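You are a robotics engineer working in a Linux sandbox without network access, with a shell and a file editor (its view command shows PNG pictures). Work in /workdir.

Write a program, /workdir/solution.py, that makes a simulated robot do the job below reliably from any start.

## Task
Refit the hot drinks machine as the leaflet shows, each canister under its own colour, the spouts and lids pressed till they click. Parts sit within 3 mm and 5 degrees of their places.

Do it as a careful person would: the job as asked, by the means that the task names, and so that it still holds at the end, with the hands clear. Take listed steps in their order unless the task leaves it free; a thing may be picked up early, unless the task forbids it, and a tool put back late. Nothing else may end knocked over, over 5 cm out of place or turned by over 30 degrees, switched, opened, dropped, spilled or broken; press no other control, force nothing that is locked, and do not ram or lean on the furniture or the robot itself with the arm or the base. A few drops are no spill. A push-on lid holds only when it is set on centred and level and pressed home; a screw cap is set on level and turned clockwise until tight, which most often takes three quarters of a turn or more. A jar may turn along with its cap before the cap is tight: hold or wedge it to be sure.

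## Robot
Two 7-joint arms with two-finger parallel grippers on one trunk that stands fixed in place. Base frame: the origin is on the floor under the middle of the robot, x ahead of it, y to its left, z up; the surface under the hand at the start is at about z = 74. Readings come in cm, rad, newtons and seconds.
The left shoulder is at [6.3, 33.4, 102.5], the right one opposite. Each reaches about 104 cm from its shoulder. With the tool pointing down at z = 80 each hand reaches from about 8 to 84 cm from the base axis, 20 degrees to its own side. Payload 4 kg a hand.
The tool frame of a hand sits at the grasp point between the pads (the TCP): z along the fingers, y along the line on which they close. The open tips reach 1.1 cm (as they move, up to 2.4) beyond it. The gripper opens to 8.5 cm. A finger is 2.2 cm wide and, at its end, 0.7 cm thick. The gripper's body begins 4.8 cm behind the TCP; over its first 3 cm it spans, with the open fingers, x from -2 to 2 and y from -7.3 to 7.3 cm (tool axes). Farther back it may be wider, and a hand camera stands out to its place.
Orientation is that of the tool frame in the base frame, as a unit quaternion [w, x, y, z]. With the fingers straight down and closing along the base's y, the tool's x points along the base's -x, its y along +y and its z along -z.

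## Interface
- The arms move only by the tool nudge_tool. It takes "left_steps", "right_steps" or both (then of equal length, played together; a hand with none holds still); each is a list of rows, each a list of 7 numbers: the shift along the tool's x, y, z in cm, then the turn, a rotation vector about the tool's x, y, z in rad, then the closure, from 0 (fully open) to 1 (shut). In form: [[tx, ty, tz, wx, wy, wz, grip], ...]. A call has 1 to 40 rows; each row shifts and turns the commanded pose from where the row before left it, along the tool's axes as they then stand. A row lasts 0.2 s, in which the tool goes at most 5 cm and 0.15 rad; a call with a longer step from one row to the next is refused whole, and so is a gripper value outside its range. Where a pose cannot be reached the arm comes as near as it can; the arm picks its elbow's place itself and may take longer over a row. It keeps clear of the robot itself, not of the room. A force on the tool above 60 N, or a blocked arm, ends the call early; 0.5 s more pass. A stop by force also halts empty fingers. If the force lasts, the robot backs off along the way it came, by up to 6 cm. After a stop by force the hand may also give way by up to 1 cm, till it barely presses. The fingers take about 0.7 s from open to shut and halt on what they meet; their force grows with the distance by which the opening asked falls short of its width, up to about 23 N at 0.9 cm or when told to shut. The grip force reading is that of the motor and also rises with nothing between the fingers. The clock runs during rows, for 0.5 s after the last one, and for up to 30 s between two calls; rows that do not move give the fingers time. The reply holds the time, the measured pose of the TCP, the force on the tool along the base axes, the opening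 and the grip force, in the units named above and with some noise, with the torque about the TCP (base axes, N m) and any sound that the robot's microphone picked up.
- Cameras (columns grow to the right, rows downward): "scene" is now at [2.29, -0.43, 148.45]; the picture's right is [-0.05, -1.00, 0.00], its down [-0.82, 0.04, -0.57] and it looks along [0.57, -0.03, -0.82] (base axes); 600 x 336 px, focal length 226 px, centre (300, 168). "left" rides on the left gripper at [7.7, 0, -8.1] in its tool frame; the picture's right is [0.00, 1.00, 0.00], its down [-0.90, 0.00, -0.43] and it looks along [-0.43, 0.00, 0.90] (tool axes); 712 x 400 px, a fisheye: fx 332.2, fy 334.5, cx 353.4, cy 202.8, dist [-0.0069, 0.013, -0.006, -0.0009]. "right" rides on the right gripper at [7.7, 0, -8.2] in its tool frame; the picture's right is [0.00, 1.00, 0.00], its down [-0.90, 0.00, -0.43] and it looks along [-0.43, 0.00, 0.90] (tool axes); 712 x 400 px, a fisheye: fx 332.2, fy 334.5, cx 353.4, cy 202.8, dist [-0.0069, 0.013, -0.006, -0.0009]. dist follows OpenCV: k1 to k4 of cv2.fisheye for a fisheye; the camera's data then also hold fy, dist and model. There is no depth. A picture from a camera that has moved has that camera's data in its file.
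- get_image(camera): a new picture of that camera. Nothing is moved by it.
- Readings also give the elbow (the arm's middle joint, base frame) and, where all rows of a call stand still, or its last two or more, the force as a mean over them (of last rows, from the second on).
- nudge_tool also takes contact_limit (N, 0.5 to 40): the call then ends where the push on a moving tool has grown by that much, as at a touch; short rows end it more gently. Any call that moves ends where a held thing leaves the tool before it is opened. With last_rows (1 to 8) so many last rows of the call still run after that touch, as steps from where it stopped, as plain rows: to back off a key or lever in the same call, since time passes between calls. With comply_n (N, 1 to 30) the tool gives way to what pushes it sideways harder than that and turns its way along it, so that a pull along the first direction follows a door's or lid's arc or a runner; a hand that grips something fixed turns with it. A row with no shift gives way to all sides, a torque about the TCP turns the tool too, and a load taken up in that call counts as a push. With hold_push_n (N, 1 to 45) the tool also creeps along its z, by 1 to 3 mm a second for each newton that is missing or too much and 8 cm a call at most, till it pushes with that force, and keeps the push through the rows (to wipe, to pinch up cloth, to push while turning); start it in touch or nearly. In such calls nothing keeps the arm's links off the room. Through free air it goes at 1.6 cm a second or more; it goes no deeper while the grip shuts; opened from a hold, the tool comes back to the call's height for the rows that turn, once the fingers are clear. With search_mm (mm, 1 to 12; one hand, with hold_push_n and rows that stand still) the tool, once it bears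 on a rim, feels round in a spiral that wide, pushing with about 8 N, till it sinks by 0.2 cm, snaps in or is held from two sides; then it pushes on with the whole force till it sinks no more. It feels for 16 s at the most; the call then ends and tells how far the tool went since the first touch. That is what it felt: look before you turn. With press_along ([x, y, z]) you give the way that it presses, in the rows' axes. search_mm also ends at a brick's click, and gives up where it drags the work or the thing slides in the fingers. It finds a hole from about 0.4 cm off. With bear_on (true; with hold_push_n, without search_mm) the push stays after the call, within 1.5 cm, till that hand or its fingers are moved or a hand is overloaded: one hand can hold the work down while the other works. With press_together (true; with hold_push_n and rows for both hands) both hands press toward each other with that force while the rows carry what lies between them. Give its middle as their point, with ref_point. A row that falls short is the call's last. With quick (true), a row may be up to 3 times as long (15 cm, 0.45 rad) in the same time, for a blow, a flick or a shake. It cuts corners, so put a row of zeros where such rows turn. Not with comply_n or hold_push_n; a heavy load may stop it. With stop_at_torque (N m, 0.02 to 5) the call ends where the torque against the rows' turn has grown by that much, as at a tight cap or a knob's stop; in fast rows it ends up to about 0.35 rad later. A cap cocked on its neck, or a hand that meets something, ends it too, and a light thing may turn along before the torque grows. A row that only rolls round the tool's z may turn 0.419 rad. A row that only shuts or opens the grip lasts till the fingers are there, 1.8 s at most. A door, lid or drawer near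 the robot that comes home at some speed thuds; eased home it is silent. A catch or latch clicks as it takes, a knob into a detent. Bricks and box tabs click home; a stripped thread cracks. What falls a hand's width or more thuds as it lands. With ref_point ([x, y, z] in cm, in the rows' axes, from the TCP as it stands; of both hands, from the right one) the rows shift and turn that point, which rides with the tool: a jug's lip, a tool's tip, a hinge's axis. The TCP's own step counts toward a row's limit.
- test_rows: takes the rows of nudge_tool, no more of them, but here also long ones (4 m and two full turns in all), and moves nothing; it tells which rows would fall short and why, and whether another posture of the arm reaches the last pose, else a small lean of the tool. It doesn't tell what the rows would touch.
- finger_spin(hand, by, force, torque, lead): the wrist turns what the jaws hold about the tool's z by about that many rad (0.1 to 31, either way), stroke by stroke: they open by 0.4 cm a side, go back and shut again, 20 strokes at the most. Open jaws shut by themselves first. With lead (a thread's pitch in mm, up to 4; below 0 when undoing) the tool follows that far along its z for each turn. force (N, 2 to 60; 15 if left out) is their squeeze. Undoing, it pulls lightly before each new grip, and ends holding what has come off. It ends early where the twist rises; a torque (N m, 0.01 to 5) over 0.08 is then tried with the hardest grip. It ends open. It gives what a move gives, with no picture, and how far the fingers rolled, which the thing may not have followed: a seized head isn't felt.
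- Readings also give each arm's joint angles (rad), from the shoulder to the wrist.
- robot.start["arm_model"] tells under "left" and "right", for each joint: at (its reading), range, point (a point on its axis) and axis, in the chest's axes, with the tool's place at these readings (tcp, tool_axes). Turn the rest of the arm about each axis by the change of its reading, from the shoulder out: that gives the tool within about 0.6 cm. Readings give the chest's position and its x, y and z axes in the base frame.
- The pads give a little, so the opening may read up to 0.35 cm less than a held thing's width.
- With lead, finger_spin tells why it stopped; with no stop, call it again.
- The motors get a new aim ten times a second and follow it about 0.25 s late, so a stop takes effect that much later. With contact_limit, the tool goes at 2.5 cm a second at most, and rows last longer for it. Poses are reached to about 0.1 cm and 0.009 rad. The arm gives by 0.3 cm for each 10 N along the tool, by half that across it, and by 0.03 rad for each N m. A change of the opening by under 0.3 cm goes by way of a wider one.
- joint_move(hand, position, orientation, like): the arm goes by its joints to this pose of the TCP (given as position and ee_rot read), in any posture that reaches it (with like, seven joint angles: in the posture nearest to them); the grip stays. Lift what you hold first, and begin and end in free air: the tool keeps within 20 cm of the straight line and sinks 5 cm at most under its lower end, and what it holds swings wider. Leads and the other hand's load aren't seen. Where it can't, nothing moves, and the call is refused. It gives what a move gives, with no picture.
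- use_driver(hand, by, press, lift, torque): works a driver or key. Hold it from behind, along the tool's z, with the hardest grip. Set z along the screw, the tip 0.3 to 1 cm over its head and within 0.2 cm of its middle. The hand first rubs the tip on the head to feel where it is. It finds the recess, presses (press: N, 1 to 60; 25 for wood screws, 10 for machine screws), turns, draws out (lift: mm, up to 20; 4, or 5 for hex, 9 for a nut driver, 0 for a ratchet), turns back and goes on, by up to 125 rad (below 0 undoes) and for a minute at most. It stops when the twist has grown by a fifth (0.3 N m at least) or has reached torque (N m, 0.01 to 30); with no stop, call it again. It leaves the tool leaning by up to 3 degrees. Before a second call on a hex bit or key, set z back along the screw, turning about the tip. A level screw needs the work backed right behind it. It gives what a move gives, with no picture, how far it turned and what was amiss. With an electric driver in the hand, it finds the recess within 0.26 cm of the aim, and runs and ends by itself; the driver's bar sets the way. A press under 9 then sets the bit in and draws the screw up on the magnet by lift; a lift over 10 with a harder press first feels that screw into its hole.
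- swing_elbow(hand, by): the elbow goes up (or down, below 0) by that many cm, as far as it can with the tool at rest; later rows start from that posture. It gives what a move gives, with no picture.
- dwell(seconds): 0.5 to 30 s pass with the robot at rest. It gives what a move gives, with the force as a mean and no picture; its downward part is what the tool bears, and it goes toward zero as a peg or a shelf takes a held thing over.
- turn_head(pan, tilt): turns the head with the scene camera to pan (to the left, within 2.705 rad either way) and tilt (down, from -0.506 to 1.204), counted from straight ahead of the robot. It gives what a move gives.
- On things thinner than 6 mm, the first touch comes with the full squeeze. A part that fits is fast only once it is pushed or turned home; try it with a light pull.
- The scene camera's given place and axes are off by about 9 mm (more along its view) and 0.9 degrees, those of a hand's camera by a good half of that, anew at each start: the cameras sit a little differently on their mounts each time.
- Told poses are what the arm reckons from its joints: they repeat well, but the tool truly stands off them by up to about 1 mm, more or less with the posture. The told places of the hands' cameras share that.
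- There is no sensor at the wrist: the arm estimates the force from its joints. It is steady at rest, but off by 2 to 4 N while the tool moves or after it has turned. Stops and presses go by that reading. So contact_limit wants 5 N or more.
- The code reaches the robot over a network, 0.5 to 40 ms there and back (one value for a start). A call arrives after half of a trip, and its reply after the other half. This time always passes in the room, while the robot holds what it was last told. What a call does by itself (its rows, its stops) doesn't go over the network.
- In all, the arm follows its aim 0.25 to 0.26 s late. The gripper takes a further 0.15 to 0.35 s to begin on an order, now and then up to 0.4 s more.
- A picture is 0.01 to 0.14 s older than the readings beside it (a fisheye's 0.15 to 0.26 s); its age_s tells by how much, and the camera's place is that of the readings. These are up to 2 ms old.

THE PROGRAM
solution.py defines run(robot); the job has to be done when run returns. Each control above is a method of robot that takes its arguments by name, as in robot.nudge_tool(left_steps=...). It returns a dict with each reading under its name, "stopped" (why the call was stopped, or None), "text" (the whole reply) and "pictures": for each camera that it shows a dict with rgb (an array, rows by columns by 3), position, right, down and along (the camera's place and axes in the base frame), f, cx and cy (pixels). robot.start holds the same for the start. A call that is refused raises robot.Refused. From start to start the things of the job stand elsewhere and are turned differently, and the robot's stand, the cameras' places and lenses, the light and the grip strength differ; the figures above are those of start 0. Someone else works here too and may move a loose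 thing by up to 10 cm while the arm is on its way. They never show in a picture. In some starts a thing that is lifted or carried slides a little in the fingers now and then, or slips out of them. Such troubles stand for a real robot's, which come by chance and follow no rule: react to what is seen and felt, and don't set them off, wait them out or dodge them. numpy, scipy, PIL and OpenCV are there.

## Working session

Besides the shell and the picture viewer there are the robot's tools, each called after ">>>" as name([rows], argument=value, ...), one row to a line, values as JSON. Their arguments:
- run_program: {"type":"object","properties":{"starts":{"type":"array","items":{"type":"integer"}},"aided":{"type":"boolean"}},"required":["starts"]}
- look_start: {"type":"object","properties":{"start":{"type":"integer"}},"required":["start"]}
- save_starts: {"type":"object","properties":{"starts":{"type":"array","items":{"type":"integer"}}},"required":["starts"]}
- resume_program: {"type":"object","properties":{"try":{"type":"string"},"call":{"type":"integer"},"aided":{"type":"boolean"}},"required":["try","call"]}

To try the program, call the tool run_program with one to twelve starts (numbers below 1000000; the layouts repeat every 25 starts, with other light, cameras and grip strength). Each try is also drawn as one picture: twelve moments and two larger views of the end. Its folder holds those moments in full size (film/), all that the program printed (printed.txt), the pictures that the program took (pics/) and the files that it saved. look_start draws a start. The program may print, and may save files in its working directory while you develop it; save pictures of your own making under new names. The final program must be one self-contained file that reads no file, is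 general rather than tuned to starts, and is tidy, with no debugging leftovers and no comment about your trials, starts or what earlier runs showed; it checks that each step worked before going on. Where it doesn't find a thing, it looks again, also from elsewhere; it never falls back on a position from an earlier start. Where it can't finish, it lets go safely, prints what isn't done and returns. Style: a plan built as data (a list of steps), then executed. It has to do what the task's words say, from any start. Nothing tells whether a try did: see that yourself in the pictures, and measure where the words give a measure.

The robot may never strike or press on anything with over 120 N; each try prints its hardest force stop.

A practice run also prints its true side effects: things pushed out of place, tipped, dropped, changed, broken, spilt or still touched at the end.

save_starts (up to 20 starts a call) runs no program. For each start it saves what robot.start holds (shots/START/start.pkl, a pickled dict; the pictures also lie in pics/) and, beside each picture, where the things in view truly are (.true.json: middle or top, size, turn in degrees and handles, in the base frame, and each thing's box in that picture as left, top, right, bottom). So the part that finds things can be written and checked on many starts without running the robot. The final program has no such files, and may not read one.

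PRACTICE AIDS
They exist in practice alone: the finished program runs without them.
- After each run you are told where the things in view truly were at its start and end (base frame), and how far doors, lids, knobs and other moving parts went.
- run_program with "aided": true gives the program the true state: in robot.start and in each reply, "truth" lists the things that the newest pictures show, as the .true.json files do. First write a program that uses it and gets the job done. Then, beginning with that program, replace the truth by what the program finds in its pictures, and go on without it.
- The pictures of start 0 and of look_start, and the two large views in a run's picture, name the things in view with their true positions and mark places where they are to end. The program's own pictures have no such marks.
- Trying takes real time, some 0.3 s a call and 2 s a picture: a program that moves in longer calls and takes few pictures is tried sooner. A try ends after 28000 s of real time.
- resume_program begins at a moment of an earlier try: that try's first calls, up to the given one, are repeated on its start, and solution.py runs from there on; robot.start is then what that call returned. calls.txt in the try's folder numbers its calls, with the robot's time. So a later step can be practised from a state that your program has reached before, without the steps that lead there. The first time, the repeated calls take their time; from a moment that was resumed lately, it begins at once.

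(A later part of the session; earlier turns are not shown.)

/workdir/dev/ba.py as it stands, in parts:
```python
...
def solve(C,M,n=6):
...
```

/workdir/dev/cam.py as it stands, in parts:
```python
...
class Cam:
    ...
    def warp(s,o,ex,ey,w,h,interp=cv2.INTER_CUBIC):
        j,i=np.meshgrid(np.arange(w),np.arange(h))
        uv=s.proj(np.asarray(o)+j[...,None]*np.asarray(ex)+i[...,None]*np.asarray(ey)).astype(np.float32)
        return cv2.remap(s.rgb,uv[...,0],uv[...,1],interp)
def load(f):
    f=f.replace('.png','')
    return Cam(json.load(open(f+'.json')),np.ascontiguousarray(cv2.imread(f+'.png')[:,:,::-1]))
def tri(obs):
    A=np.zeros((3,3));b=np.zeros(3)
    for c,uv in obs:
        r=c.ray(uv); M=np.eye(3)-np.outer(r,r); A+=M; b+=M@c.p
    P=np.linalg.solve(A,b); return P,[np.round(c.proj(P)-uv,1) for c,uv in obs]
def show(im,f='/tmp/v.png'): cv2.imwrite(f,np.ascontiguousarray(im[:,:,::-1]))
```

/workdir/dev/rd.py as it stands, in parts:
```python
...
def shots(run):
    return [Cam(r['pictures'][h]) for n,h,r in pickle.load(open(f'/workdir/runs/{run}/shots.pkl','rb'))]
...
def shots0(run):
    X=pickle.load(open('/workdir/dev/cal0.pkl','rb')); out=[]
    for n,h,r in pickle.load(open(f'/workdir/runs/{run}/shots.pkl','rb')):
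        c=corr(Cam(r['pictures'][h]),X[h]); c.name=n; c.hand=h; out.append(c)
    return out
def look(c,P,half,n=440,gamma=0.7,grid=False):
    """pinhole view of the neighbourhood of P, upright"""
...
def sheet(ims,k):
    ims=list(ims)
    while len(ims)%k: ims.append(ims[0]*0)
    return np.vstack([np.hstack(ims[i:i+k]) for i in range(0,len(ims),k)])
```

View /tmp/v.png

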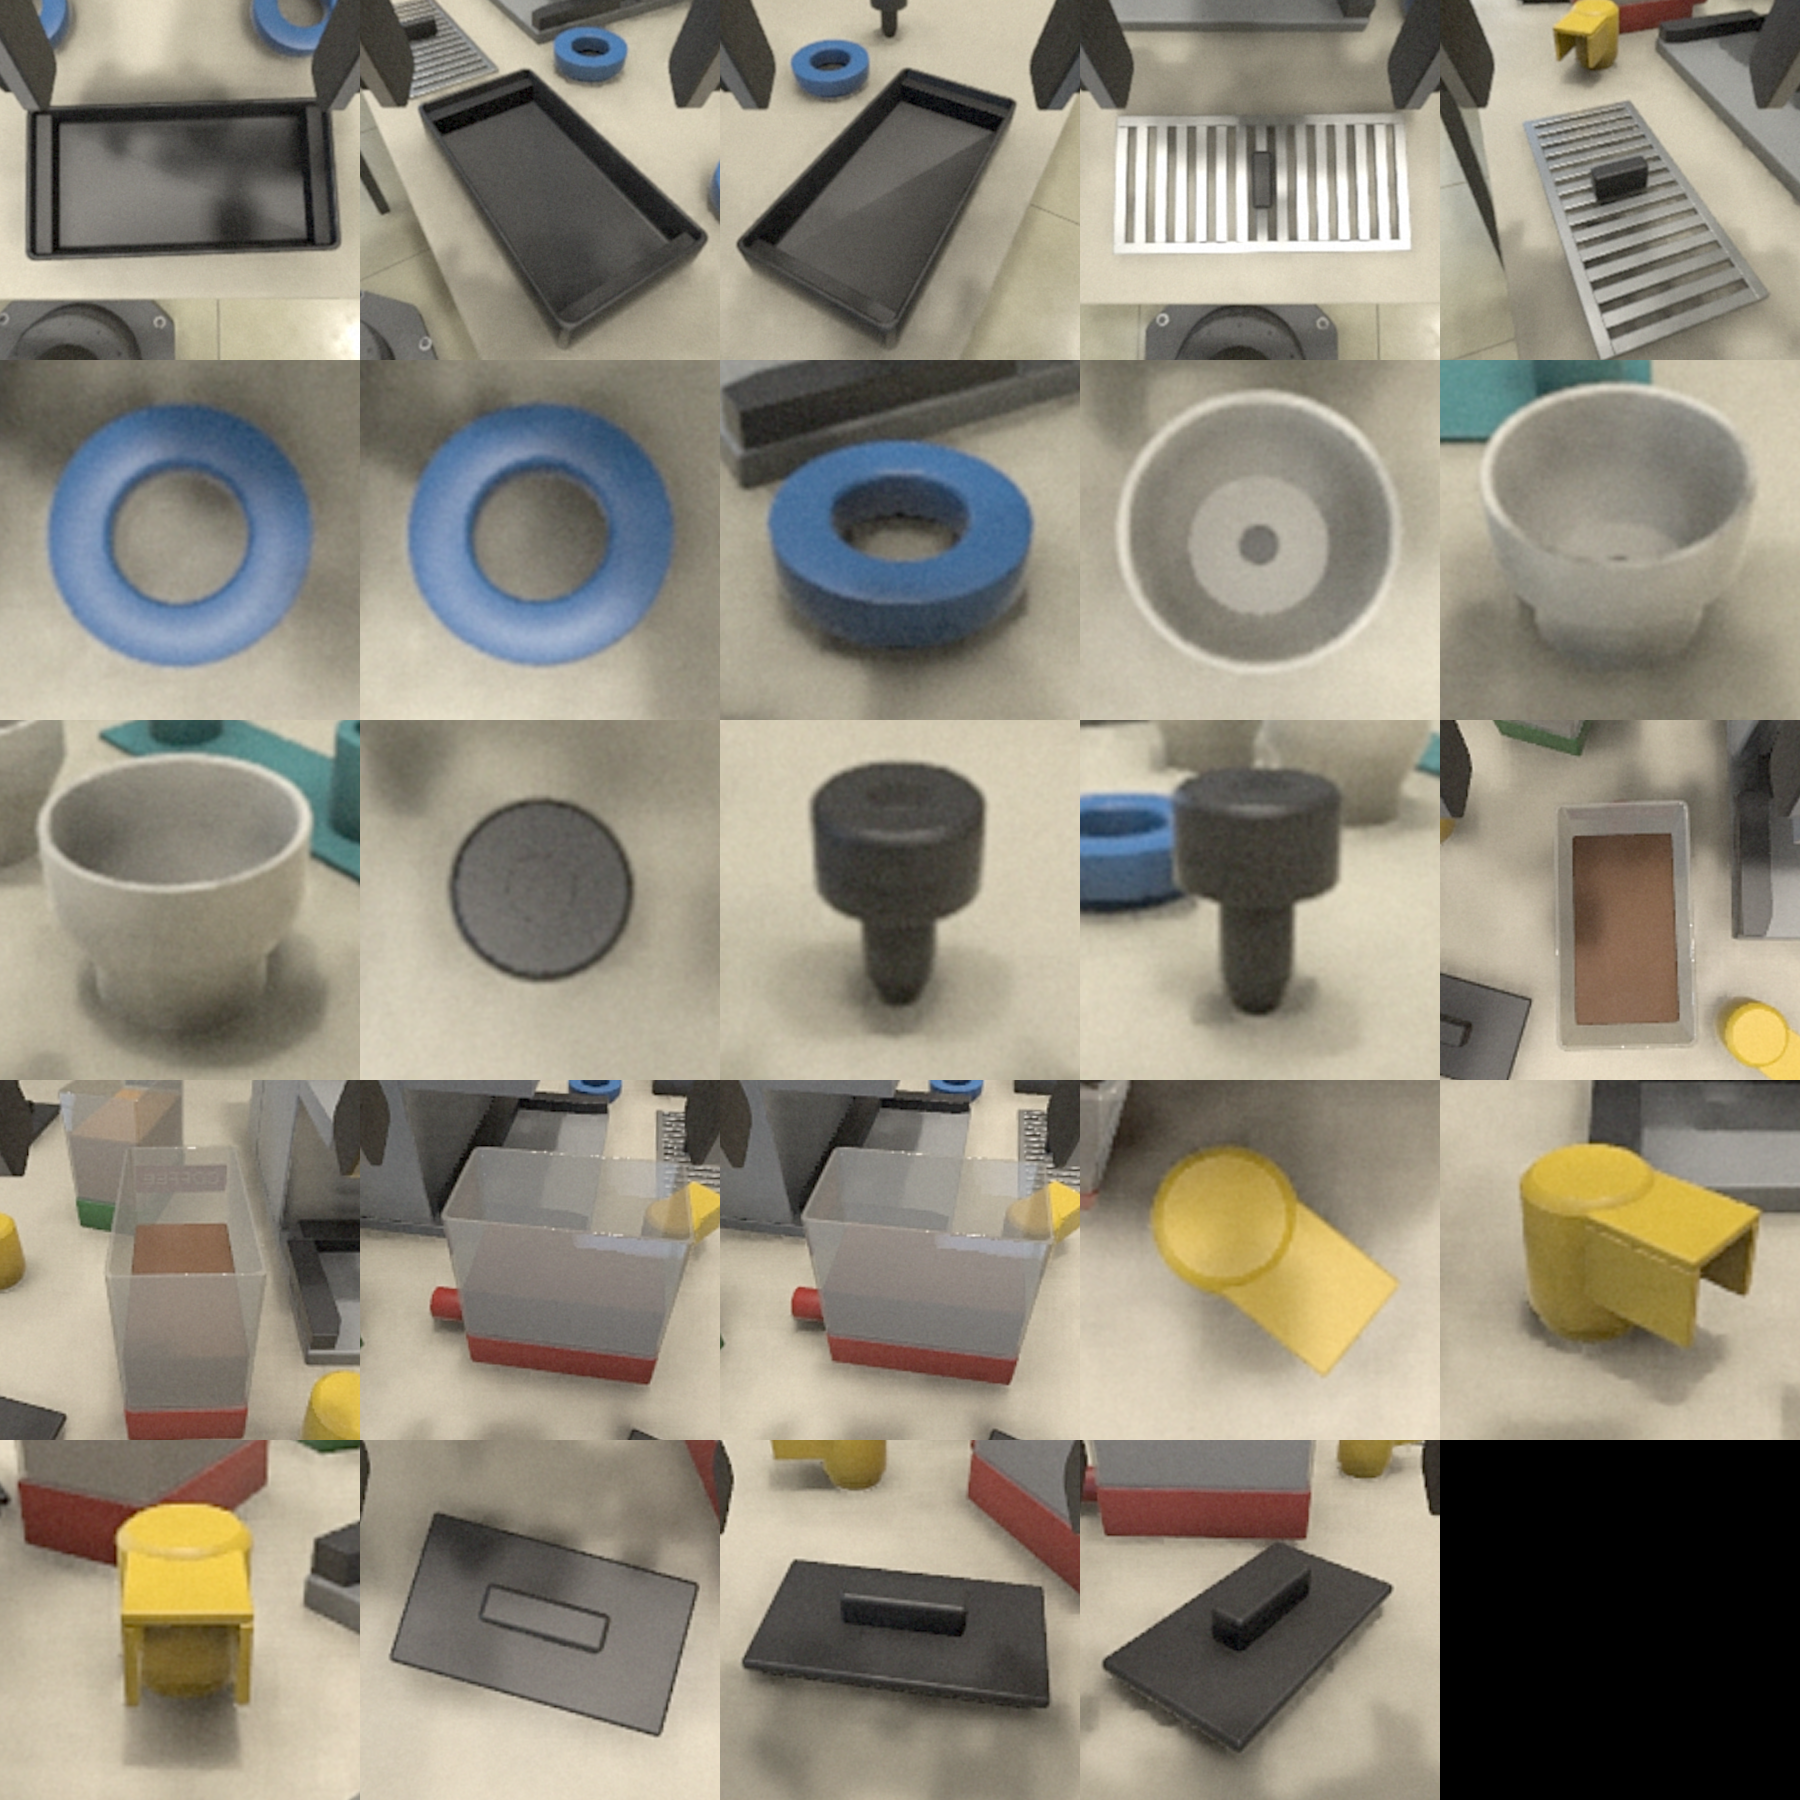

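```bash
cd /workdir/dev; python3 - <<'E'
from rd import *
S=shots0('005_start0')
def f(k,x,y):  # coordinates in the crops viewed earlier
    x=x%900+250; y=y%800 if k!=7 else y-700+100
    return (S[k],np.array([711.25-x/2,399.25-y/2]))
P={
'shelf front right top':[f(7,1112,1063),f(8,532,331),f(9,1602,358),f(11,1631,1191),f(12,757,560)],
'shelf front left top':[f(9,1134,357),f(11,1101,1187),f(12,171,553)],
'shelf back right top':[f(7,1280,970),f(8,612,265),f(9,1562,291),f(12,727,359)],
'deck front right':[f(7,1272,793),f(8,624,111),f(9,1569,157),f(13,1681,527)],
'deck back right':[f(7,1503,740),f(8,704,90)],
'hole L':[f(7,1066,884),f(8,322,228),f(9,1269,323),f(11,1252,1119),f(12,335,475),f(13,1253,688)],
'hole R':[f(7,1127,949),f(8,460,265),f(9,1465,324),f(11,1480,1121),f(12,594,477),f(13,1481,688)],
'base front right top':[f(7,1106,1277),f(8,474,587),f(9,1577,603),f(10,721,1335),f(11,1569,1383)],
'base front left top':[f(8,203,430),f(9,1160,602),f(10,207,1333)],
'red stripe right top':[f(8,474,314),f(9,1544,362),f(10,664,1023)],
'red stripe left top':[f(8,362,279),f(9,1404,361),f(10,504,1016)],
'red stripe left bot':[f(8,362,297),f(9,1404,378),f(10,504,1042)],
'green stripe right top':[f(9,1333,361),f(10,427,1016),f(11,1326,1190)],
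'rail R outer front':[f(7,1268,742),f(8,594,73),f(13,1622,470)],
}
for k,v in P.items():
    p,e=tri(v); print(k,np.round(p,2),np.abs(e).max())
S6=shots0('006_start0')
ims=[]
for c,z in [(S[13],94.0),(S[11],75.5)]:
    pass
E
```

```text
shelf front right top [ 48.67 -10.06  86.11] 4.3
shelf front left top [48.68  9.94 86.29] 1.2
shelf back right top [ 56.   -10.    86.47] 1.3
deck front right [56.14 -9.82 93.44] 1.0
deck back right [68.57 -9.73 93.47] 0.9
hole L [51.76  4.37 86.4 ] 1.3
hole R [51.75 -4.4  86.39] 2.0
base front right top [45.25 -9.99 75.01] 1.3
base front left top [45.27  9.88 75.  ] 1.5
red stripe right top [48.59 -7.36 86.18] 0.6
red stripe left top [48.57 -1.44 86.19] 1.1
red stripe left bot [48.55 -1.44 85.32] 0.6
green stripe right top [48.5   1.41 86.23] 0.5
rail R outer front [57.63 -7.54 94.62] 1.1
```

```bash
cd /workdir/dev; cat >> rd.py <<'E'
def ortho(c,o,ex,ey,w,h,s=40,gamma=0.6,labels=(0,0,1,1)):
    im=c.warp(o,np.array(ex)/s,np.array(ey)/s,int(w*s),int(h*s)); im=(255*(im/255.)**gamma).astype(np.uint8)
    for i in range(int(w)+1):
        cv2.line(im,(i*s,0),(i*s,6),(255,0,0),1)
        if i%2==0: cv2.putText(im,f'{labels[0]+i*labels[2]:g}',(i*s-6,20),0,0.4,(255,0,0))
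        for j in range(int(h)+1): cv2.circle(im,(i*s,j*s),1,(255,0,0),-1)
    for j in range(0,int(h)+1,2): cv2.putText(im,f'{labels[1]+j*labels[3]:g}',(2,j*s+4),0,0.4,(255,0,0))
    return im
E
python3 - <<'E'
from rd import *
S=shots0('005_start0'); T=shots0('006_start0')
a=ortho(S[13],[70,11,93.4],[0,-1,0],[-1,0,0],22,16,labels=(11,70,-1,-1))
b=ortho(S[11],[60,11,76.2],[0,-1,0],[-1,0,0],22,16,labels=(11,60,-1,-1))
c=ortho(S[7],[44,-10,89],[1,0,0],[0,0,-1],22,16,labels=(44,89,1,-1))
d=ortho(T[14],[56,-10,118],[2,0,0],[0,0,-2],22,16,labels=(56,118,2,-2))
show(sheet([a,b,c,d],2))
E
```

```text
(no output)
```

View /tmp/v.png

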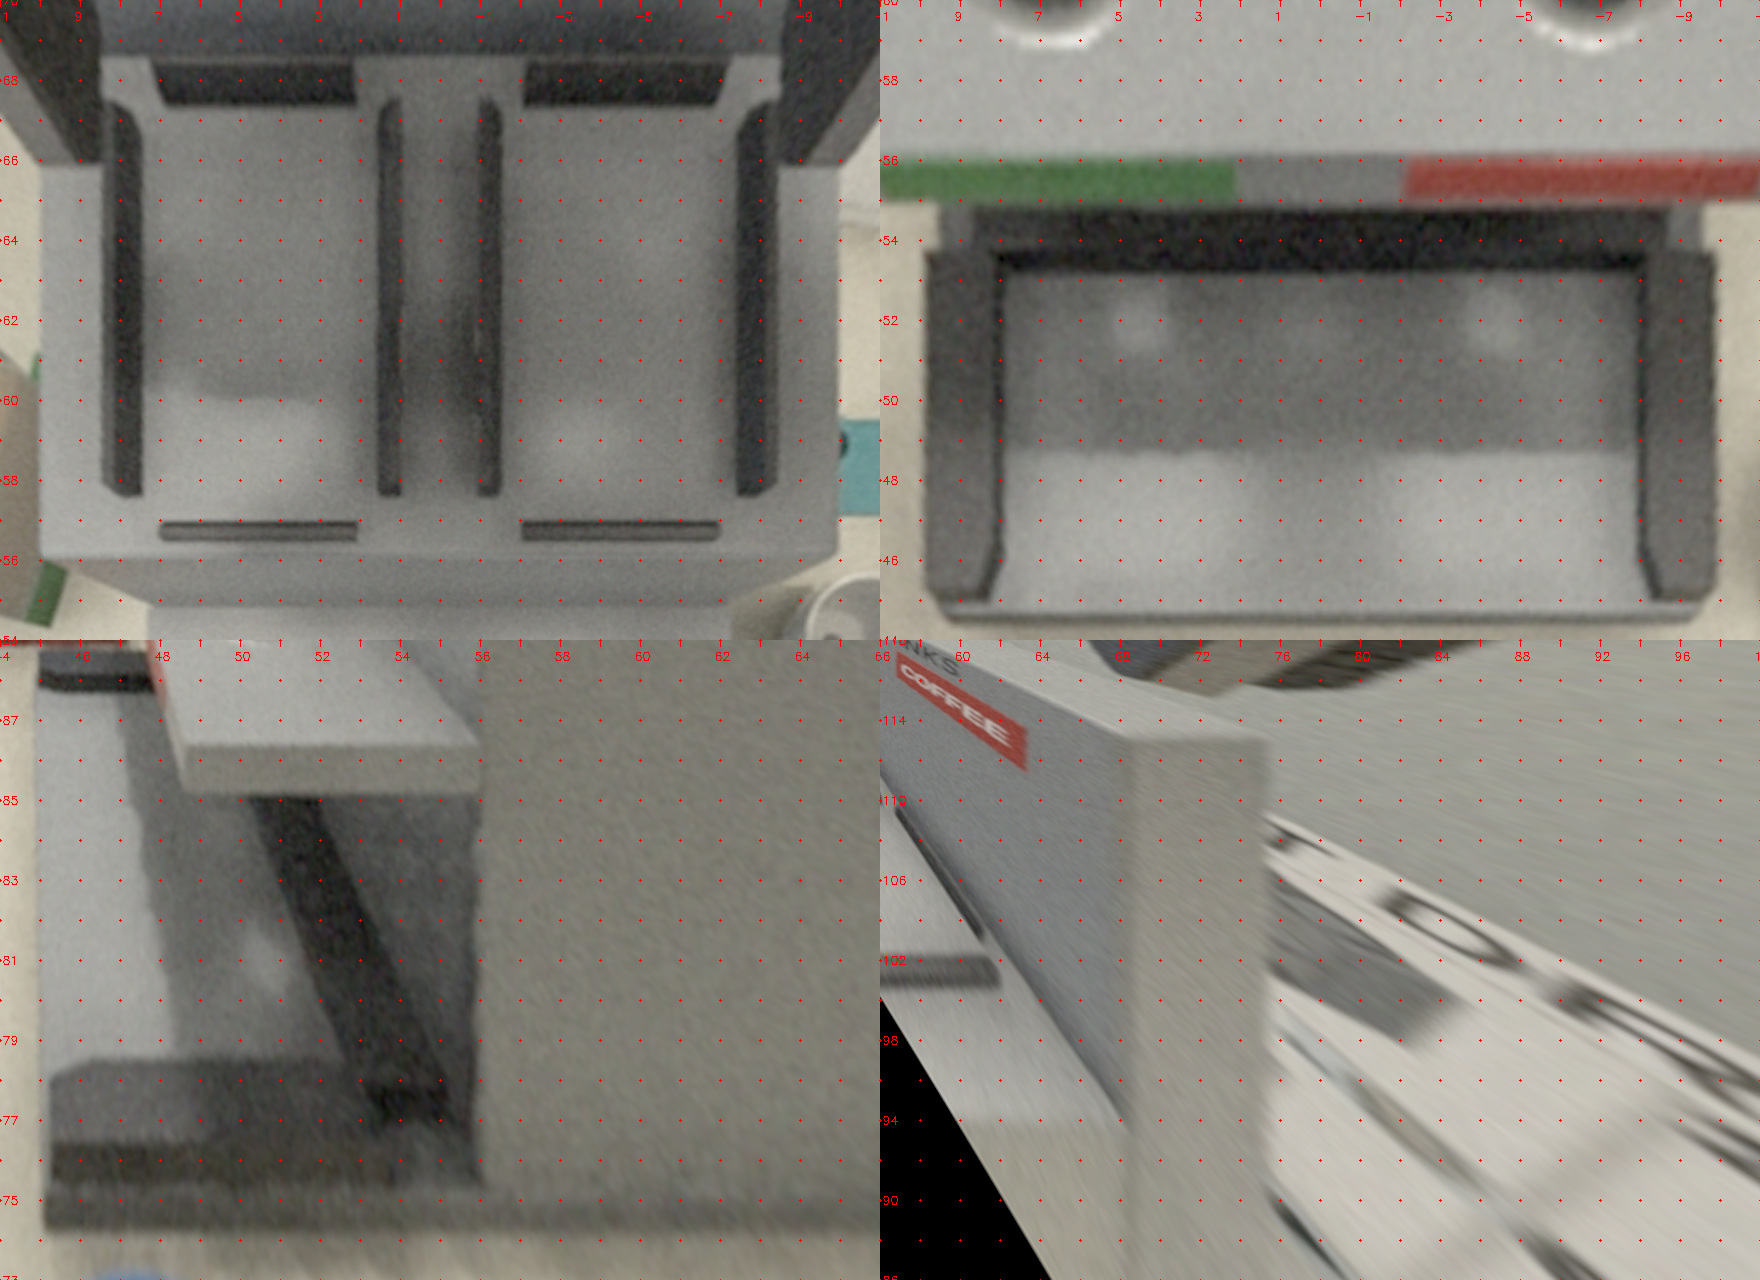

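```bash
mkdir -p /workdir/src; cd /workdir/src; cat > a_geom.py <<'E'
import itertools
from dataclasses import dataclass

import cv2
import numpy as np
from scipy import ndimage
from scipy.spatial import ConvexHull
from scipy.spatial.transform import Rotation

TABLE = 74.0
HANDS = ("left", "right")


# ---------------------------------------------------------------- poses (4 x 4, cm and degrees)

def shift(x=0.0, y=0.0, z=0.0):
    pose = np.eye(4)
    pose[:3, 3] = x, y, z
    return pose


def turn(axis, degrees):
    pose = np.eye(4)
    pose[:3, :3] = Rotation.from_euler(axis, degrees, degrees=True).as_matrix()
    return pose


def twist(vector):
    """The pose of a shift (cm) and a rotation vector (rad)."""
    pose = shift(*vector[:3])
    pose[:3, :3] = Rotation.from_rotvec(vector[3:]).as_matrix()
    return pose


def untwist(pose):
    return np.r_[pose[:3, 3], Rotation.from_matrix(pose[:3, :3]).as_rotvec()]


def inverse(pose):
    back = np.eye(4)
    back[:3, :3] = pose[:3, :3].T
    back[:3, 3] = -pose[:3, 3] @ pose[:3, :3]
    return back


def apply(pose, points):
    return np.asarray(points, float) @ pose[:3, :3].T + pose[:3, 3]


def unit(vectors):
    return vectors / (np.linalg.norm(vectors, axis=-1, keepdims=True) + 1e-12)


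def apart(a, b):
    """Distance (cm) and angle (degrees) between two poses."""
    step = untwist(inverse(a) @ b)
    return np.linalg.norm(step[:3]), np.degrees(np.linalg.norm(step[3:]))


def yaw_of(pose):
    return np.degrees(np.arctan2(pose[1, 0], pose[0, 0]))


def pointing(yaw=0.0, lean=0.0):
    """Fingers down and the camera toward the robot; lean tips the fingers away from the camera."""
    return turn("z", yaw) @ turn("y", 180 - lean)


# ---------------------------------------------------------------- shapes

class Solid:
    """A convex piece in one paint, with points spread along its edges."""

    def __init__(self, corners, paint=None, spacing=0.5):
        self.corners, self.paint = np.array(corners, float), paint
        hull = ConvexHull(self.corners)
        self.planes = np.unique(hull.equations.round(5), axis=0)
        self.middle = self.corners.mean(0)
        self.radius = np.linalg.norm(self.corners - self.middle, axis=1).max()
        ends, shares, faces = [], [], []
        for a, others in enumerate(hull.neighbors):
            for k, b in enumerate(others):
                normals = hull.equations[[a, b], :3]
                if a < b and normals[0] @ normals[1] < 0.9999:
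                    pair = np.delete(hull.simplices[a], k)
                    count = max(1, round(np.linalg.norm(np.subtract(*self.corners[pair])) / spacing))
                    ends += [pair] * count
                    faces += [normals] * count
                    shares += list((np.arange(count) + 0.5) / count)
        self.ends, self.shares, self.faces = np.array(ends), np.array(shares)[:, None], np.array(faces)
        first, second = self.corners[self.ends[:, 0]], self.corners[self.ends[:, 1]]
        self.points, self.tangents = first + (second - first) * self.shares, unit(second - first)

    def gap(self, points):
        """How far points lie outside (at least); below zero inside."""
        return (points @ self.planes[:, :3].T + self.planes[:, 3]).max(-1)

    def hit(self, origin, rays):
        """How far along each ray the piece begins; infinite for a miss."""
        reach = np.full(len(rays), np.inf)
        to_middle = self.middle - origin
        near = to_middle @ to_middle - (rays @ to_middle) ** 2 < self.radius ** 2
        if near.any():
            slope = rays[near] @ self.planes[:, :3].T + 1e-12
            steps = -(self.planes[:, :3] @ origin + self.planes[:, 3]) / slope
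            enter = np.where(slope < 0, steps, 0).max(1)
            leave = np.where(slope > 0, steps, np.inf).min(1)
            reach[near] = np.where(enter < leave, enter, np.inf)
        return reach


def box(xs, ys, zs, paint=None, spacing=0.5):
    return Solid(list(itertools.product(xs, ys, zs)), paint, spacing)


def lathe(profile, paint=None, at=(0, 0), sides=24):
    """A body of revolution about an upright axis; the profile lists (radius, height)."""
    angles = np.arange(sides) * 2 * np.pi / sides
    swell = 2 / (1 + np.cos(np.pi / sides))
    return Solid([(at[0] + swell * r * np.cos(a), at[1] + swell * r * np.sin(a), z)
                  for r, z in profile for a in angles], paint, 0.35)


def first_hit(bodies, origin, rays):
    """Distance to the first of the bodies [(solids, pose)] along each ray, and that solid's paint."""
    reach, paint = np.full(len(rays), np.inf), np.full(len(rays), "", "U8")
    for solids, pose in bodies:
        start, directions = apply(inverse(pose), origin), rays @ pose[:3, :3]
        for solid in solids:
            distance = solid.hit(start, directions)
            paint[distance < reach] = solid.paint or "other"
            reach = np.minimum(reach, distance)
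    return reach, paint


def gripper(opening):
    """The hand as solids in the tool frame, its jaws that wide."""
    half = opening / 2
    tip = fingertip(opening)
    crank = np.arcsin(3.7 / 5.75) - np.arcsin((half - 0.57) / 5.75) - 0.12
    knuckle = 3.06 + 3.17 * np.cos(crank), -8.35 + 3.17 * np.sin(crank)
    solids = []
    for side in (-1, 1):
        for width, outline in (
                (1.1, [(half, tip), (half + 0.75, tip), (half + 1.5, tip - 2.4), (half + 1.5, tip - 3.8),
                       (half, tip - 3.8)]),
                (1.45, [(half + 0.2, tip - 3.7), (half + 1.6, tip - 3.4), (half + 3.2, tip - 4.7),
                        (half + 3.0, tip - 5.7), (half + 0.2, tip - 5.0)]),
                (2.0, [(half + 0.1, tip - 4.1), (half + 1.3, tip - 3.9), (half + 3.2, tip - 5.0),
                       (knuckle[0] + 1.0, knuckle[1] + 0.6), (knuckle[0] + 0.8, knuckle[1] - 0.9),
                       (3.0, -9.4), (0.6, -7.6)])):
            solids.append(Solid([(x, side * y, z) for x in (-width, width) for y, z in outline], spacing=0.8))
    return solids


def fingertip(opening):
    """How far the fingertips reach beyond the TCP."""
    return np.sqrt(5.75 ** 2 - (opening / 2 - 0.57) ** 2) - 3.3
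E
cat > b_vision.py <<'E'
# ---------------------------------------------------------------- pictures

class View:
    """A fisheye picture of a hand camera; `mount` corrects the camera's told pose."""

    def __init__(self, picture, hand, tool, opening):
        self.hand, self.tool, self.opening = hand, tool, opening
        self.rgb = np.asarray(picture["rgb"])
        axes = np.array([picture["right"], picture["down"], picture["along"]], float).T
        self.told = shift(*picture["position"])
        self.told[:3, :3] = Rotation.from_matrix(axes).as_matrix()
        self.pose = self.told
        self.focal = np.array([picture["f"], picture["fy"]], float)
        self.centre = np.array([picture["cx"], picture["cy"]], float) - 0.5
        self.distortion = np.r_[np.array(picture["dist"], float)[::-1], 1.0]
        self.channels = {}

    def pixels(self, local):
        """Where points given in the camera's axes show."""
        radius = np.hypot(local[..., 0], local[..., 1]) + 1e-9
        angle = np.minimum(np.arctan2(radius, local[..., 2]), 1.5)
        scale = angle * np.polyval(self.distortion, angle ** 2) / radius
        return self.centre + self.focal * local[..., :2] * scale[..., None]

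    def project(self, points):
        return self.pixels(apply(inverse(self.pose), points))

    def shows(self, pixels, border=6):
        size = np.array(self.rgb.shape[1::-1])
        return (((pixels > border) & (pixels < size - 1 - border)).all(-1)
                & (np.linalg.norm((pixels - self.centre) / self.focal, axis=-1) < 0.98))

    def channel(self, paint):
        """A picture that rises where the paint is, whatever the brightness of the light."""
        if paint not in self.channels:
            logs = np.log(cv2.GaussianBlur(self.rgb.astype(np.float32), (0, 0), 0.6) + 20)
            self.channels[paint] = logs @ np.float32(PAINTS[paint])
        return self.channels[paint]

    def sample(self, paint, pixels):
        flat = pixels.reshape(len(pixels), -1, 2).astype(np.float32)
        values = cv2.remap(self.channel(paint), flat, None, cv2.INTER_LINEAR, borderMode=cv2.BORDER_REPLICATE)
        return values.reshape(pixels.shape[:-1])


PAINTS = {"black": (-0.3, -0.5, -0.2), "grey": (0.3, 0.5, 0.2), "blue": (-0.8, 0.0, 0.8),
          "yellow": (0.5, 0.5, -1.0), "red": (1.0, -0.7, -0.3), "green": (-1.0, 1.5, -0.5),
          "teal": (-1.0, 0.5, 0.5)}
UNSIGNED = ("grey",)
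E
python3 - <<'E'
import sys; sys.path.insert(0,'/workdir/dev')
from rd import *
S=shots0('006_start0'); 
ims=[look(S[23],[56.7,-28.2,76.2],4,n=300,gamma=1)[0]]
import glob,json
for s in range(25):
    d=pickle.load(open(f'../shots/{s}/start.pkl','rb'))
    c=Cam(d['pictures']['right'])
    th=[t for t in json.load(open(f'../shots/{s}/pics/000_right.true.json'))['things'] if 'funnel' in t['name']]
    t=min(th,key=lambda t:t['centre'][0])
    ims.append(look(c,t['centre'],6,n=200,gamma=1)[0])
show(sheet(ims[1:],9))
E
```

```text
(no output)
```

View /tmp/v.png

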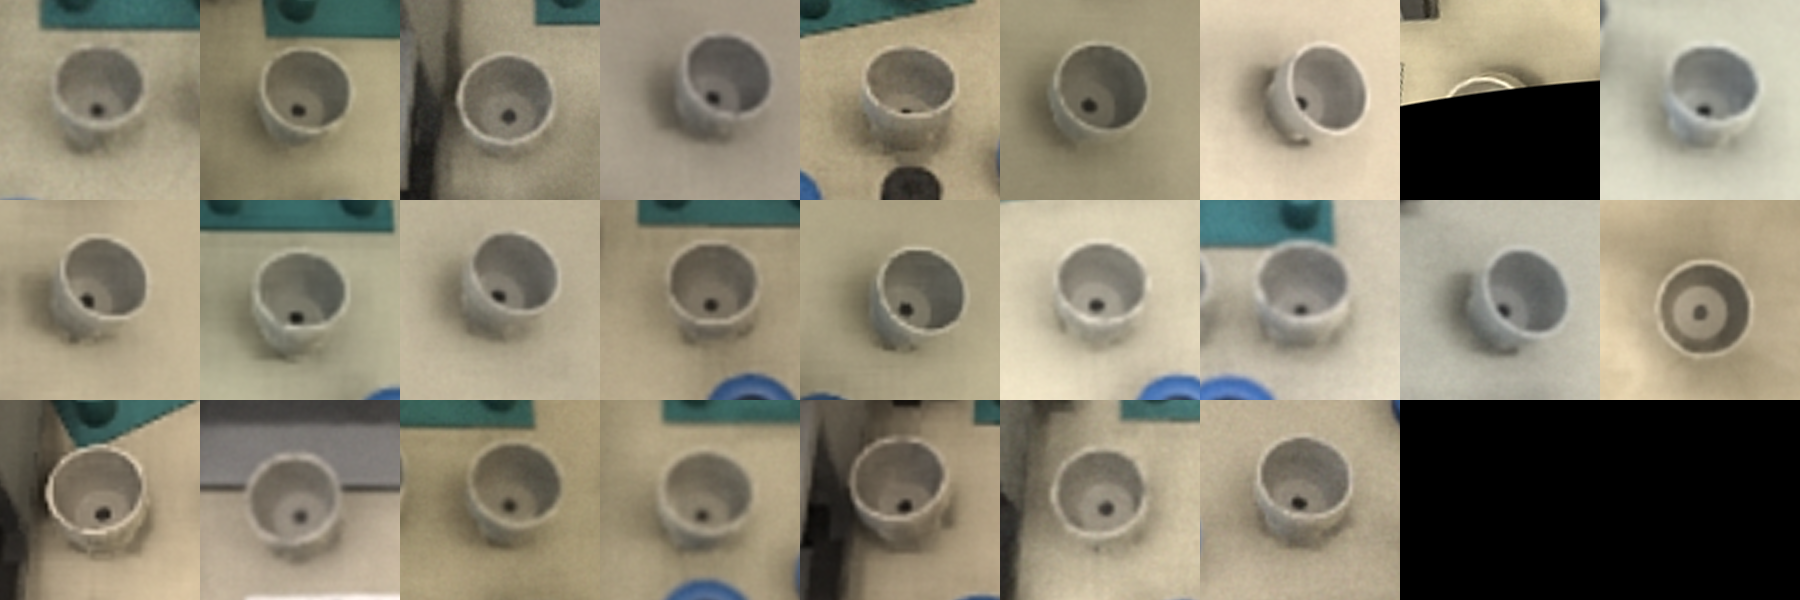

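```bash
cd /workdir/src; cat > b_vision.py <<'E'
# ---------------------------------------------------------------- pictures

# Weights of the relative steps in red, green and blue that mark the way into each paint.
PAINTS = {"black": (-0.2, -0.35, -0.15), "shade": (-0.9, -1.0, -0.3), "grey": (0.6, 1.0, 0.4),
          "blue": (-0.8, 0.0, 0.8), "yellow": (0.4, 0.4, -0.8), "red": (1.0, -0.7, -0.3),
          "green": (-1.0, 1.5, -0.5), "teal": (-1.0, 0.5, 0.5), "steel": (0.6, 1.0, 0.4)}
EITHER_WAY = ("grey", "steel")


class View:
    """A picture of a hand's fisheye camera, with the pose and opening of that hand."""

    def __init__(self, picture, hand, tool, opening):
        self.hand, self.tool, self.opening = hand, tool, opening
        self.rgb = cv2.GaussianBlur(np.asarray(picture["rgb"], np.uint8), (0, 0), 0.6)
        axes = np.array([picture["right"], picture["down"], picture["along"]], float).T
        self.told = shift(*picture["position"])
        self.told[:3, :3] = Rotation.from_matrix(axes).as_matrix()
        self.pose = self.told
        self.focal = np.array([picture["f"], picture["fy"]], float)
        self.centre = np.array([picture["cx"], picture["cy"]], float) - 0.5
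        self.distortion = np.r_[np.array(picture["dist"], float)[::-1], 1.0]

    def pixels(self, local):
        """Where points given in the camera's axes show."""
        radius = np.hypot(local[..., 0], local[..., 1]) + 1e-9
        angle = np.minimum(np.arctan2(radius, local[..., 2]), 1.5)
        scale = angle * np.polyval(self.distortion, angle ** 2) / radius
        return self.centre + self.focal * local[..., :2] * scale[..., None]

    def project(self, points):
        return self.pixels(apply(inverse(self.pose), points))

    def shows(self, pixels, border=6):
        size = np.array(self.rgb.shape[1::-1])
        return (((pixels > border) & (pixels < size - 1 - border)).all(-1)
                & (np.linalg.norm((pixels - self.centre) / self.focal, axis=-1) < 0.98))

    def colours(self, pixels):
        flat = pixels.reshape(len(pixels), -1, 2).astype(np.float32)
        values = cv2.remap(self.rgb, flat, None, cv2.INTER_LINEAR, borderMode=cv2.BORDER_REPLICATE)
        return values.reshape(pixels.shape[:-1] + (3,)).astype(np.float32)

    def fingers(self):
        return gripper(round(self.opening, 1)), self.tool


class Outline:
    """The points of a shape's edges that a view should show, in the shape's own frame."""

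    def __init__(self, solids, pose, view, others=()):
        self.view = view
        eye = apply(inverse(pose), view.pose[:3, 3])
        found = []
        for number, solid in enumerate(solids):
            if solid.paint not in PAINTS:
                continue
            rays = unit(solid.points - eye)
            facing = np.einsum("nfk,nk->nf", solid.faces, rays) < 0
            keep = facing.sum(1) == 1
            if solid.paint == "grey":
                keep = facing.any(1) & (solid.points[:, 2] > 0.05)
                for other in solids:
                    keep &= (other is solid) | (other.gap(solid.points) > 0.05)
            outward = unit(np.cross(solid.tangents, rays))
            outward *= np.where((outward * solid.faces.sum(1)).sum(1) < 0, -1, 1)[:, None]
            found.append((solid.points[keep], solid.tangents[keep], outward[keep],
                          np.full(keep.sum(), solid.paint, "U8"), np.c_[np.full(keep.sum(), number), np.flatnonzero(keep)]))
        points, tangents, outward, paints, ids = map(np.concatenate, zip(*found))
        reach = np.linalg.norm(points - eye, axis=1)
        aside = outward * (1.6 * reach / view.focal[0])[:, None]
        rays = unit(np.r_[points - aside, points + aside] - eye) @ pose[:3, :3].T
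        depth, met = first_hit([(solids, pose), view.fingers(), *others], view.pose[:3, 3], rays)
        (inner_depth, outer_depth), (inner, outer) = depth.reshape(2, -1), met.reshape(2, -1)
        keep = (inner == paints) & (outer_depth > reach - 0.6) & view.shows(view.project(apply(pose, points)))
        keep &= np.where(paints == "grey", inner_depth > reach - 0.6, outer != paints)
        self.points, self.tangents, self.outward, self.ids = points[keep], tangents[keep], outward[keep], ids[keep]
        self.weights = np.array([PAINTS[paint] for paint in paints[keep]], np.float32).reshape(-1, 3)
        self.either_way = np.isin(paints[keep], EITHER_WAY)

    def steps(self, to_camera, reach):
        """Pixels, their outward normals, and the strength of an edge at each offset along those."""
        pixels, ahead, beside = (self.view.pixels(apply(to_camera, self.points + 0.05 * step))
                                 for step in (0, self.tangents, self.outward))
        along = unit(ahead - pixels)
        normals = along[:, ::-1] * (1, -1)
        normals *= np.where((normals * (beside - pixels)).sum(1) < 0, -1, 1)[:, None]
        offsets = np.arange(-reach - 1, reach + 2)[:, None, None]
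        spots = (pixels[:, None, None] + offsets * normals[:, None, None]
                 + np.array([-2, -0.7, 0.7, 2])[:, None] * along[:, None, None])
        profile = self.view.colours(spots).mean(2)
        level = (profile.max(1) + profile.min(1)) / 2 + 12
        strength = np.einsum("nlc,nc->nl", profile[:, :-2] - profile[:, 2:], self.weights / level)
        return pixels, normals, np.where(self.either_way[:, None], abs(strength), strength)

    def match(self, to_camera, width):
        """Pixels, normals, the offset to the most likely edge, and its strength."""
        reach = int(2.2 * width) + 2
        pixels, normals, strength = self.steps(to_camera, reach)
        before, middle, after = strength[:, :-2], strength[:, 1:-1], strength[:, 2:]
        offsets = np.arange(1 - reach, reach) + np.clip(
            (after - before) / (2 * (2 * middle - before - after) + 1e-6), -0.5, 0.5)
        peaks = np.where((middle >= before) & (middle > after) & (middle > 0.05), middle, 0)
        best = np.arange(len(pixels)), (np.minimum(peaks, 0.5) * np.exp(-0.5 * (offsets / width) ** 2)).argmax(1)
        return pixels, normals, offsets[best], peaks[best]


def fit(outlines, to_camera, spreads, widths):
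    """The parameters with which to_camera(view, parameters) lays the outlines on the pictures' edges."""
    spreads = np.asarray(spreads, float)
    values, nudges = np.zeros(len(spreads)), np.diag(spreads * 1e-3)
    outlines = [outline for outline in outlines if len(outline.points)]
    information = np.diag(spreads ** -2.0)
    for width in widths if outlines else ():
        slopes, offsets, weights = [], [], []
        for outline in outlines:
            view = outline.view
            pixels, normals, offset, strength = outline.match(to_camera(view, values), width)
            moved = np.array([view.pixels(apply(to_camera(view, values + nudge), outline.points)) for nudge in nudges])
            slopes.append(((moved - pixels) * normals).sum(2).T / nudges.diagonal())
            offsets.append(offset)
            weights.append(np.minimum(strength / 0.25, 1))
        slopes, offsets, weights = map(np.concatenate, (slopes, offsets, weights))
        step = np.zeros(len(spreads))
        for scale in np.array([1.0, 0.6, 0.4, 0.3]) * width + 0.2:
            trust = weights / (1 + ((offsets - slopes @ step) / scale) ** 2) ** 1.5 / max(1.0, width / 2) ** 2 / 4
            information = (slopes.T * trust) @ slopes + np.diag(spreads ** -2.0)
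            step = np.linalg.solve(information, (slopes.T * trust) @ offsets - values / spreads ** 2)
        values += step
    return values, np.sqrt(np.linalg.inv(information).diagonal())
E
sed -i 's/^def gripper(opening):/@functools.lru_cache(maxsize=None)\ndef gripper(opening):/; s/^import itertools/import functools\nimport itertools/' a_geom.py
cd ../dev; cat > eng.py <<'E'
import glob,pickle,json,sys
for _f in sorted(glob.glob('/workdir/src/[a-d]_*.py')): exec(compile(open(_f).read(),_f,'exec'))
from base import quat_R
def show(im,f='/tmp/v.png'): cv2.imwrite(f,np.ascontiguousarray(im[:,:,::-1]))
def sheet(ims,k):
    ims=list(ims)
    while len(ims)%k: ims.append(ims[0]*0)
    return np.vstack([np.hstack(ims[i:i+k]) for i in range(0,len(ims),k)])
def oldviews(run,X=None):
    out=[]
    for n,h,r in pickle.load(open(f'/workdir/runs/{run}/shots.pkl','rb')):
        v=View(r['pictures'][h],h,np.eye(4),8.53); v.name=n
        CT=np.eye(4); CT[:3,:3]=np.array([[0,-0.9028,-0.43],[1,0,0],[0,-0.43,0.9028]]); CT[:3,3]=(7.69,0.04,-8.15) if h=='right' else (7.69,-0.07,-8.1)
        v.tool=v.told@inverse(CT)
        if X: v.pose=v.told@twist(X[h])
        out.append(v)
    return out
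def draw(view,items,k=2,crop=None,gamma=0.7,width=1.5):
    """items: (outline, pose)"""
    im=(255*(view.rgb/255.)**gamma).astype(np.uint8)
    im=cv2.resize(im,None,fx=k,fy=k,interpolation=cv2.INTER_CUBIC); allp=[]
    for o,pose in items:
        if not len(o.points): continue
        px,n,off,st=o.match(inverse(view.pose)@pose,width); allp.append(px)
        for p,f,s in zip(px,off,st):
            cv2.circle(im,tuple(int(v) for v in np.round(((p+.5)*k-.5)*4)),5,(0,255,0) if s>0 and abs(f)<1 else (255,0,0),-1,cv2.LINE_AA,2)
    if crop:
        P=np.concatenate(allp)*k if allp else np.array([[300.,200],[400,300]])*k
        c=(P.min(0)+P.max(0))/2; h=max((P.max(0)-P.min(0)).max()*0.62,30)
        M=np.array([[crop/2/h,0,crop/2-c[0]*crop/2/h],[0,crop/2/h,crop/2-c[1]*crop/2/h]])
        im=cv2.warpAffine(im,M,(crop,crop),flags=cv2.INTER_AREA)
    return im[::-1,::-1]
E
cat > dims.py <<'E'
from eng import *
def fitdims(build,par,views,pose,X,fixed=(),others=(),widths=(4,3,2,2,1.5,1.2,1.2),viewsig=(0.04,0.0008),freepose=(0,0,0,0,0,0),mountsig=1,prior=0.4):
    """joint fit of dims, mounts, pose, small per-view errors"""
    names=[n for n in par if n not in fixed]; par=dict(par); par0=dict(par); X={h:np.array(X[h]) for h in X}; X0={h:X[h].copy() for h in X}
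    E=np.zeros((len(views),6)); m=len(names); N=m+18+6*len(views)
    for width in widths:
        sol=build(**par); alt=[]
        for n in names:
            alt.append([s.corners for s in build(**{**par,n:par[n]+0.01})])
        A=[];b=[];w=[]
        for k,v in enumerate(views):
            v.pose=v.told@twist(X[v.hand])@twist(E[k]); o=Outline(sol,pose,v,others)
            if not len(o.points): continue
            T=inverse(v.pose)@pose; px,nr,off,st=o.match(T,width); J=np.zeros((len(px),N))
            d=lambda T,P:((v.pixels(apply(T,P))-px)*nr).sum(1)
            for j in range(m):
                P=np.zeros_like(o.points)
                for si in np.unique(o.ids[:,0]):
                    sel=o.ids[:,0]==si; s=sol[si]; i=o.ids[sel,1]; c=alt[j][si]
                    P[sel]=c[s.ends[i,0]]*(1-s.shares[i])+c[s.ends[i,1]]*s.shares[i]
                J[:,j]=d(T,P)/0.01
            for j in range(6):
                e=np.zeros(6); e[j]=1e-4
                J[:,m+6*HANDS.index(v.hand)+j]=J[:,m+18+6*k+j]=d(twist(-e)@T,o.points)/1e-4
                J[:,m+12+j]=d(T@twist(e),o.points)/1e-4
            A.append(J);b.append(off);w.append(np.minimum(st/.25,1))
        A,b,w=map(np.concatenate,(A,b,w))
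        sig=np.r_[[prior]*m,np.array([1,1,1,.03,.03,.03]*2)*mountsig,np.array(freepose)+1e-6,([viewsig[0]]*3+[viewsig[1]]*3)*len(views)]
        cur=np.r_[[par[n]-par0[n] for n in names],X['left']-X0['left'],X['right']-X0['right'],np.zeros(6),E.ravel()]; x=np.zeros(N)
        for sc in np.array([1,.6,.4,.3,.3])*width+.1:
            t=w/(1+((b-A@x)/sc)**2)**1.5; H=(A.T*t)@A+np.diag(sig**-2.); x=np.linalg.solve(H,(A.T*t)@b-cur/sig**2)
        for j,n in enumerate(names): par[n]+=x[j]
        X['left']+=x[m:m+6]; X['right']+=x[m+6:m+12]; pose=pose@twist(x[m+12:m+18]); E+=x[m+18:].reshape(-1,6)
    sd=np.sqrt(np.linalg.inv(H).diagonal())
    print(', '.join(f'{n}={par[n]:.2f}'+(f'±{sd[j]:.2f}' if sd[j]>0.03 else '') for j,n in enumerate(names)))
    print('pose',np.round(pose[:3,3],3),np.round(np.degrees(untwist(pose)[3:]),2),'res',np.median(abs(b-A@x)[w>0]).round(3),'viewerr',E.std(0).round(4))
    for k,v in enumerate(views): v.pose=v.told@twist(X[v.hand])@twist(E[k])
    return par,pose,X,E
E
cat > fitm.py <<'E'
from dims import *
def build(W,bf,bt,sf,st,sb,df,dt,tf,tb,tt,ri,ro,rf,rb,rt,fl,ki,kw,kt,ly,si,so,s0,s1,sh,f0,f1,fw,fh,b0,b1,pi,po,p0,p1,hr,hx):
    S=[box((bf,df),(-W,W),(0,bt),'grey',1),box((df,tf),(-W,W),(0,dt),'grey',1),box((sf,df),(-W,W),(sb,st),'grey',1),box((tf,tb),(-W,W),(0,tt),'grey',1),box((ki,df),(-kw,kw),(bt,kt),'black')]
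    for s,c in ((1,'green'),(-1,'red')):
        S.append(Solid([(x,s*y,z) for z in (bt,rt) for x,y in ((rf,ro),(rf,ri+fl),(rf+1.2,ri),(rb,ri),(rb,ro))],'black'))
        S.append(box((sf-0.03,sf+0.1),(s*pi,s*po),(p0,p1),c))
        S.append(lathe([(hr,st-0.1),(hr,st+0.02)],'steel',(hx,s*ly)))
        for q in (-1,1): S.append(box((s0,s1),(s*ly+q*si,s*ly+q*so),(dt,dt+sh),'black'))
        S.append(box((f0,f1),(s*ly-fw,s*ly+fw),(dt,dt+fh),'black'))
        S.append(box((b0,b1),(s*ly-fw,s*ly+fw),(dt,dt+sh),'black'))
    return S
par=dict(W=10,bf=-6.6,bt=0.9,sf=-3.15,st=12.35,sb=11.15,df=4.3,dt=19.4,tf=16.8,tb=23.7,tt=39.2,ri=8.15,ro=9.8,rf=-6.5,rb=2.0,rt=2.15,fl=0.5,ki=1.9,kw=8.7,kt=2.15,ly=4.4,si=2.95,so=3.4,s0=5.85,s1=14.85,sh=1.2,f0=4.75,f1=5.15,fw=2.4,fh=0.4,b0=15.55,b1=15.95,pi=1.42,po=7.38,p0=11.3,p1=12.2,hr=1.4,hx=0)
if __name__=='__main__':
    X=pickle.load(open('cal0.pkl','rb')); X['left']=X['left']*0
    V=[v for v in oldviews('006_start0') if v.name in('mach','deck','tower')]+oldviews('005_start0')[7:]
    R=[v for v in V if v.hand=='right']
    pose=shift(51.75,0,74)
    par,pose,X,E=fitdims(build,par,R,pose,X)
    par,pose,X,E=fitdims(build,par,V,pose,X,fixed=par.keys(),widths=(12,10,8,6,4,3,2))
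    par,pose,X,E=fitdims(build,par,V,pose,X,freepose=(0,0,0,.01,.01,.01))
    print(X); print(np.round(E[:,:3],2).T)
    pickle.dump((X,par),open('cal0b.pkl','wb'))
    sol=build(**par)
    show(sheet([draw(v,[(Outline(sol,pose,v),pose)],k=2,crop=600) for v in [V[0],V[3],V[11],V[16],V[-7],V[-4]]],3))
E
time python3 fitm.py
```

```text
W=9.94, bf=-6.79, bt=1.23±0.04, sf=-3.17, st=12.35±0.04, sb=11.14±0.04, df=4.27, dt=19.59±0.04, tf=17.10±0.03, tb=23.94±0.08, tt=38.86±0.05, ri=8.12, ro=9.87, rf=-6.52, rb=1.91±0.04, rt=2.32±0.04, fl=0.42, ki=1.97, kw=8.67, kt=2.28±0.04, ly=4.40, si=2.94, so=3.48, s0=5.78, s1=14.69, sh=1.02, f0=4.66, f1=5.06, fw=2.37, fh=0.37, b0=15.38, b1=15.52, pi=1.43, po=7.39, p0=11.34±0.04, p1=12.19±0.04, hr=1.39, hx=-0.02
pose [51.75  0.   74.  ] [-0.  0.  0.] res 0.24 viewerr [0.0133 0.0119 0.0226 0.0002 0.0001 0.0002]

pose [51.75  0.   74.  ] [-0.  0.  0.] res 0.246 viewerr [0.0151 0.0259 0.0246 0.0004 0.0002 0.0002]
W=9.95, bf=-6.78, bt=1.26±0.04, sf=-3.18, st=12.34±0.03, sb=11.15±0.04, df=4.23, dt=19.62±0.04, tf=17.06±0.04, tb=23.91±0.08, tt=38.90±0.05, ri=8.11, ro=9.88, rf=-6.52, rb=1.93±0.03, rt=2.33±0.04, fl=0.43, ki=1.97, kw=8.66, kt=2.33±0.04, ly=4.40, si=2.93, so=3.47, s0=5.73, s1=14.65, sh=1.03, f0=4.61, f1=5.01, fw=2.37, fh=0.36, b0=15.35, b1=15.48, pi=1.43, po=7.39, p0=11.34±0.03, p1=12.18±0.03, hr=1.36, hx=-0.06
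pose [51.75  0.   74.  ] [-0.05  0.15  0.03] res 0.226 viewerr [0.0144 0.0289 0.0198 0.0003 0.0001 0.0002]
{'right': array([ 4.06550896e-02, -8.12153455e-02, -3.88892405e-01,  7.18714332e-04,
       -5.45887966e-03, -5.41520636e-05]), 'left': array([-0.03746255, -0.12124552, -1.21341459, -0.00514951, -0.00717333,
        0.00342411])}
[[ 0.01 -0.01  0.01 -0.03 -0.02 -0.02  0.01  0.03  0.02 -0.    0.01  0.
   0.01  0.   -0.    0.   -0.01 -0.02 -0.    0.    0.03 -0.    0.01 -0.01
  -0.02 -0.01  0.01  0.  ]
 [ 0.01  0.   -0.02  0.03  0.01 -0.01 -0.   -0.01 -0.01 -0.02 -0.01 -0.
  -0.   -0.01  0.02  0.01 -0.04 -0.07 -0.04  0.05  0.09  0.02  0.02 -0.01
  -0.02 -0.01  0.02 -0.  ]
 [ 0.01 -0.   -0.01 -0.04 -0.02 -0.    0.04  0.03  0.   -0.01 -0.01 -0.01
   0.04 -0.01 -0.01  0.02 -0.02  0.01 -0.03 -0.    0.02 -0.01 -0.    0.01
   0.01 -0.03  0.02 -0.01]]
real	0m58.484s
user	0m55.053s
sys	0m11.286s
```

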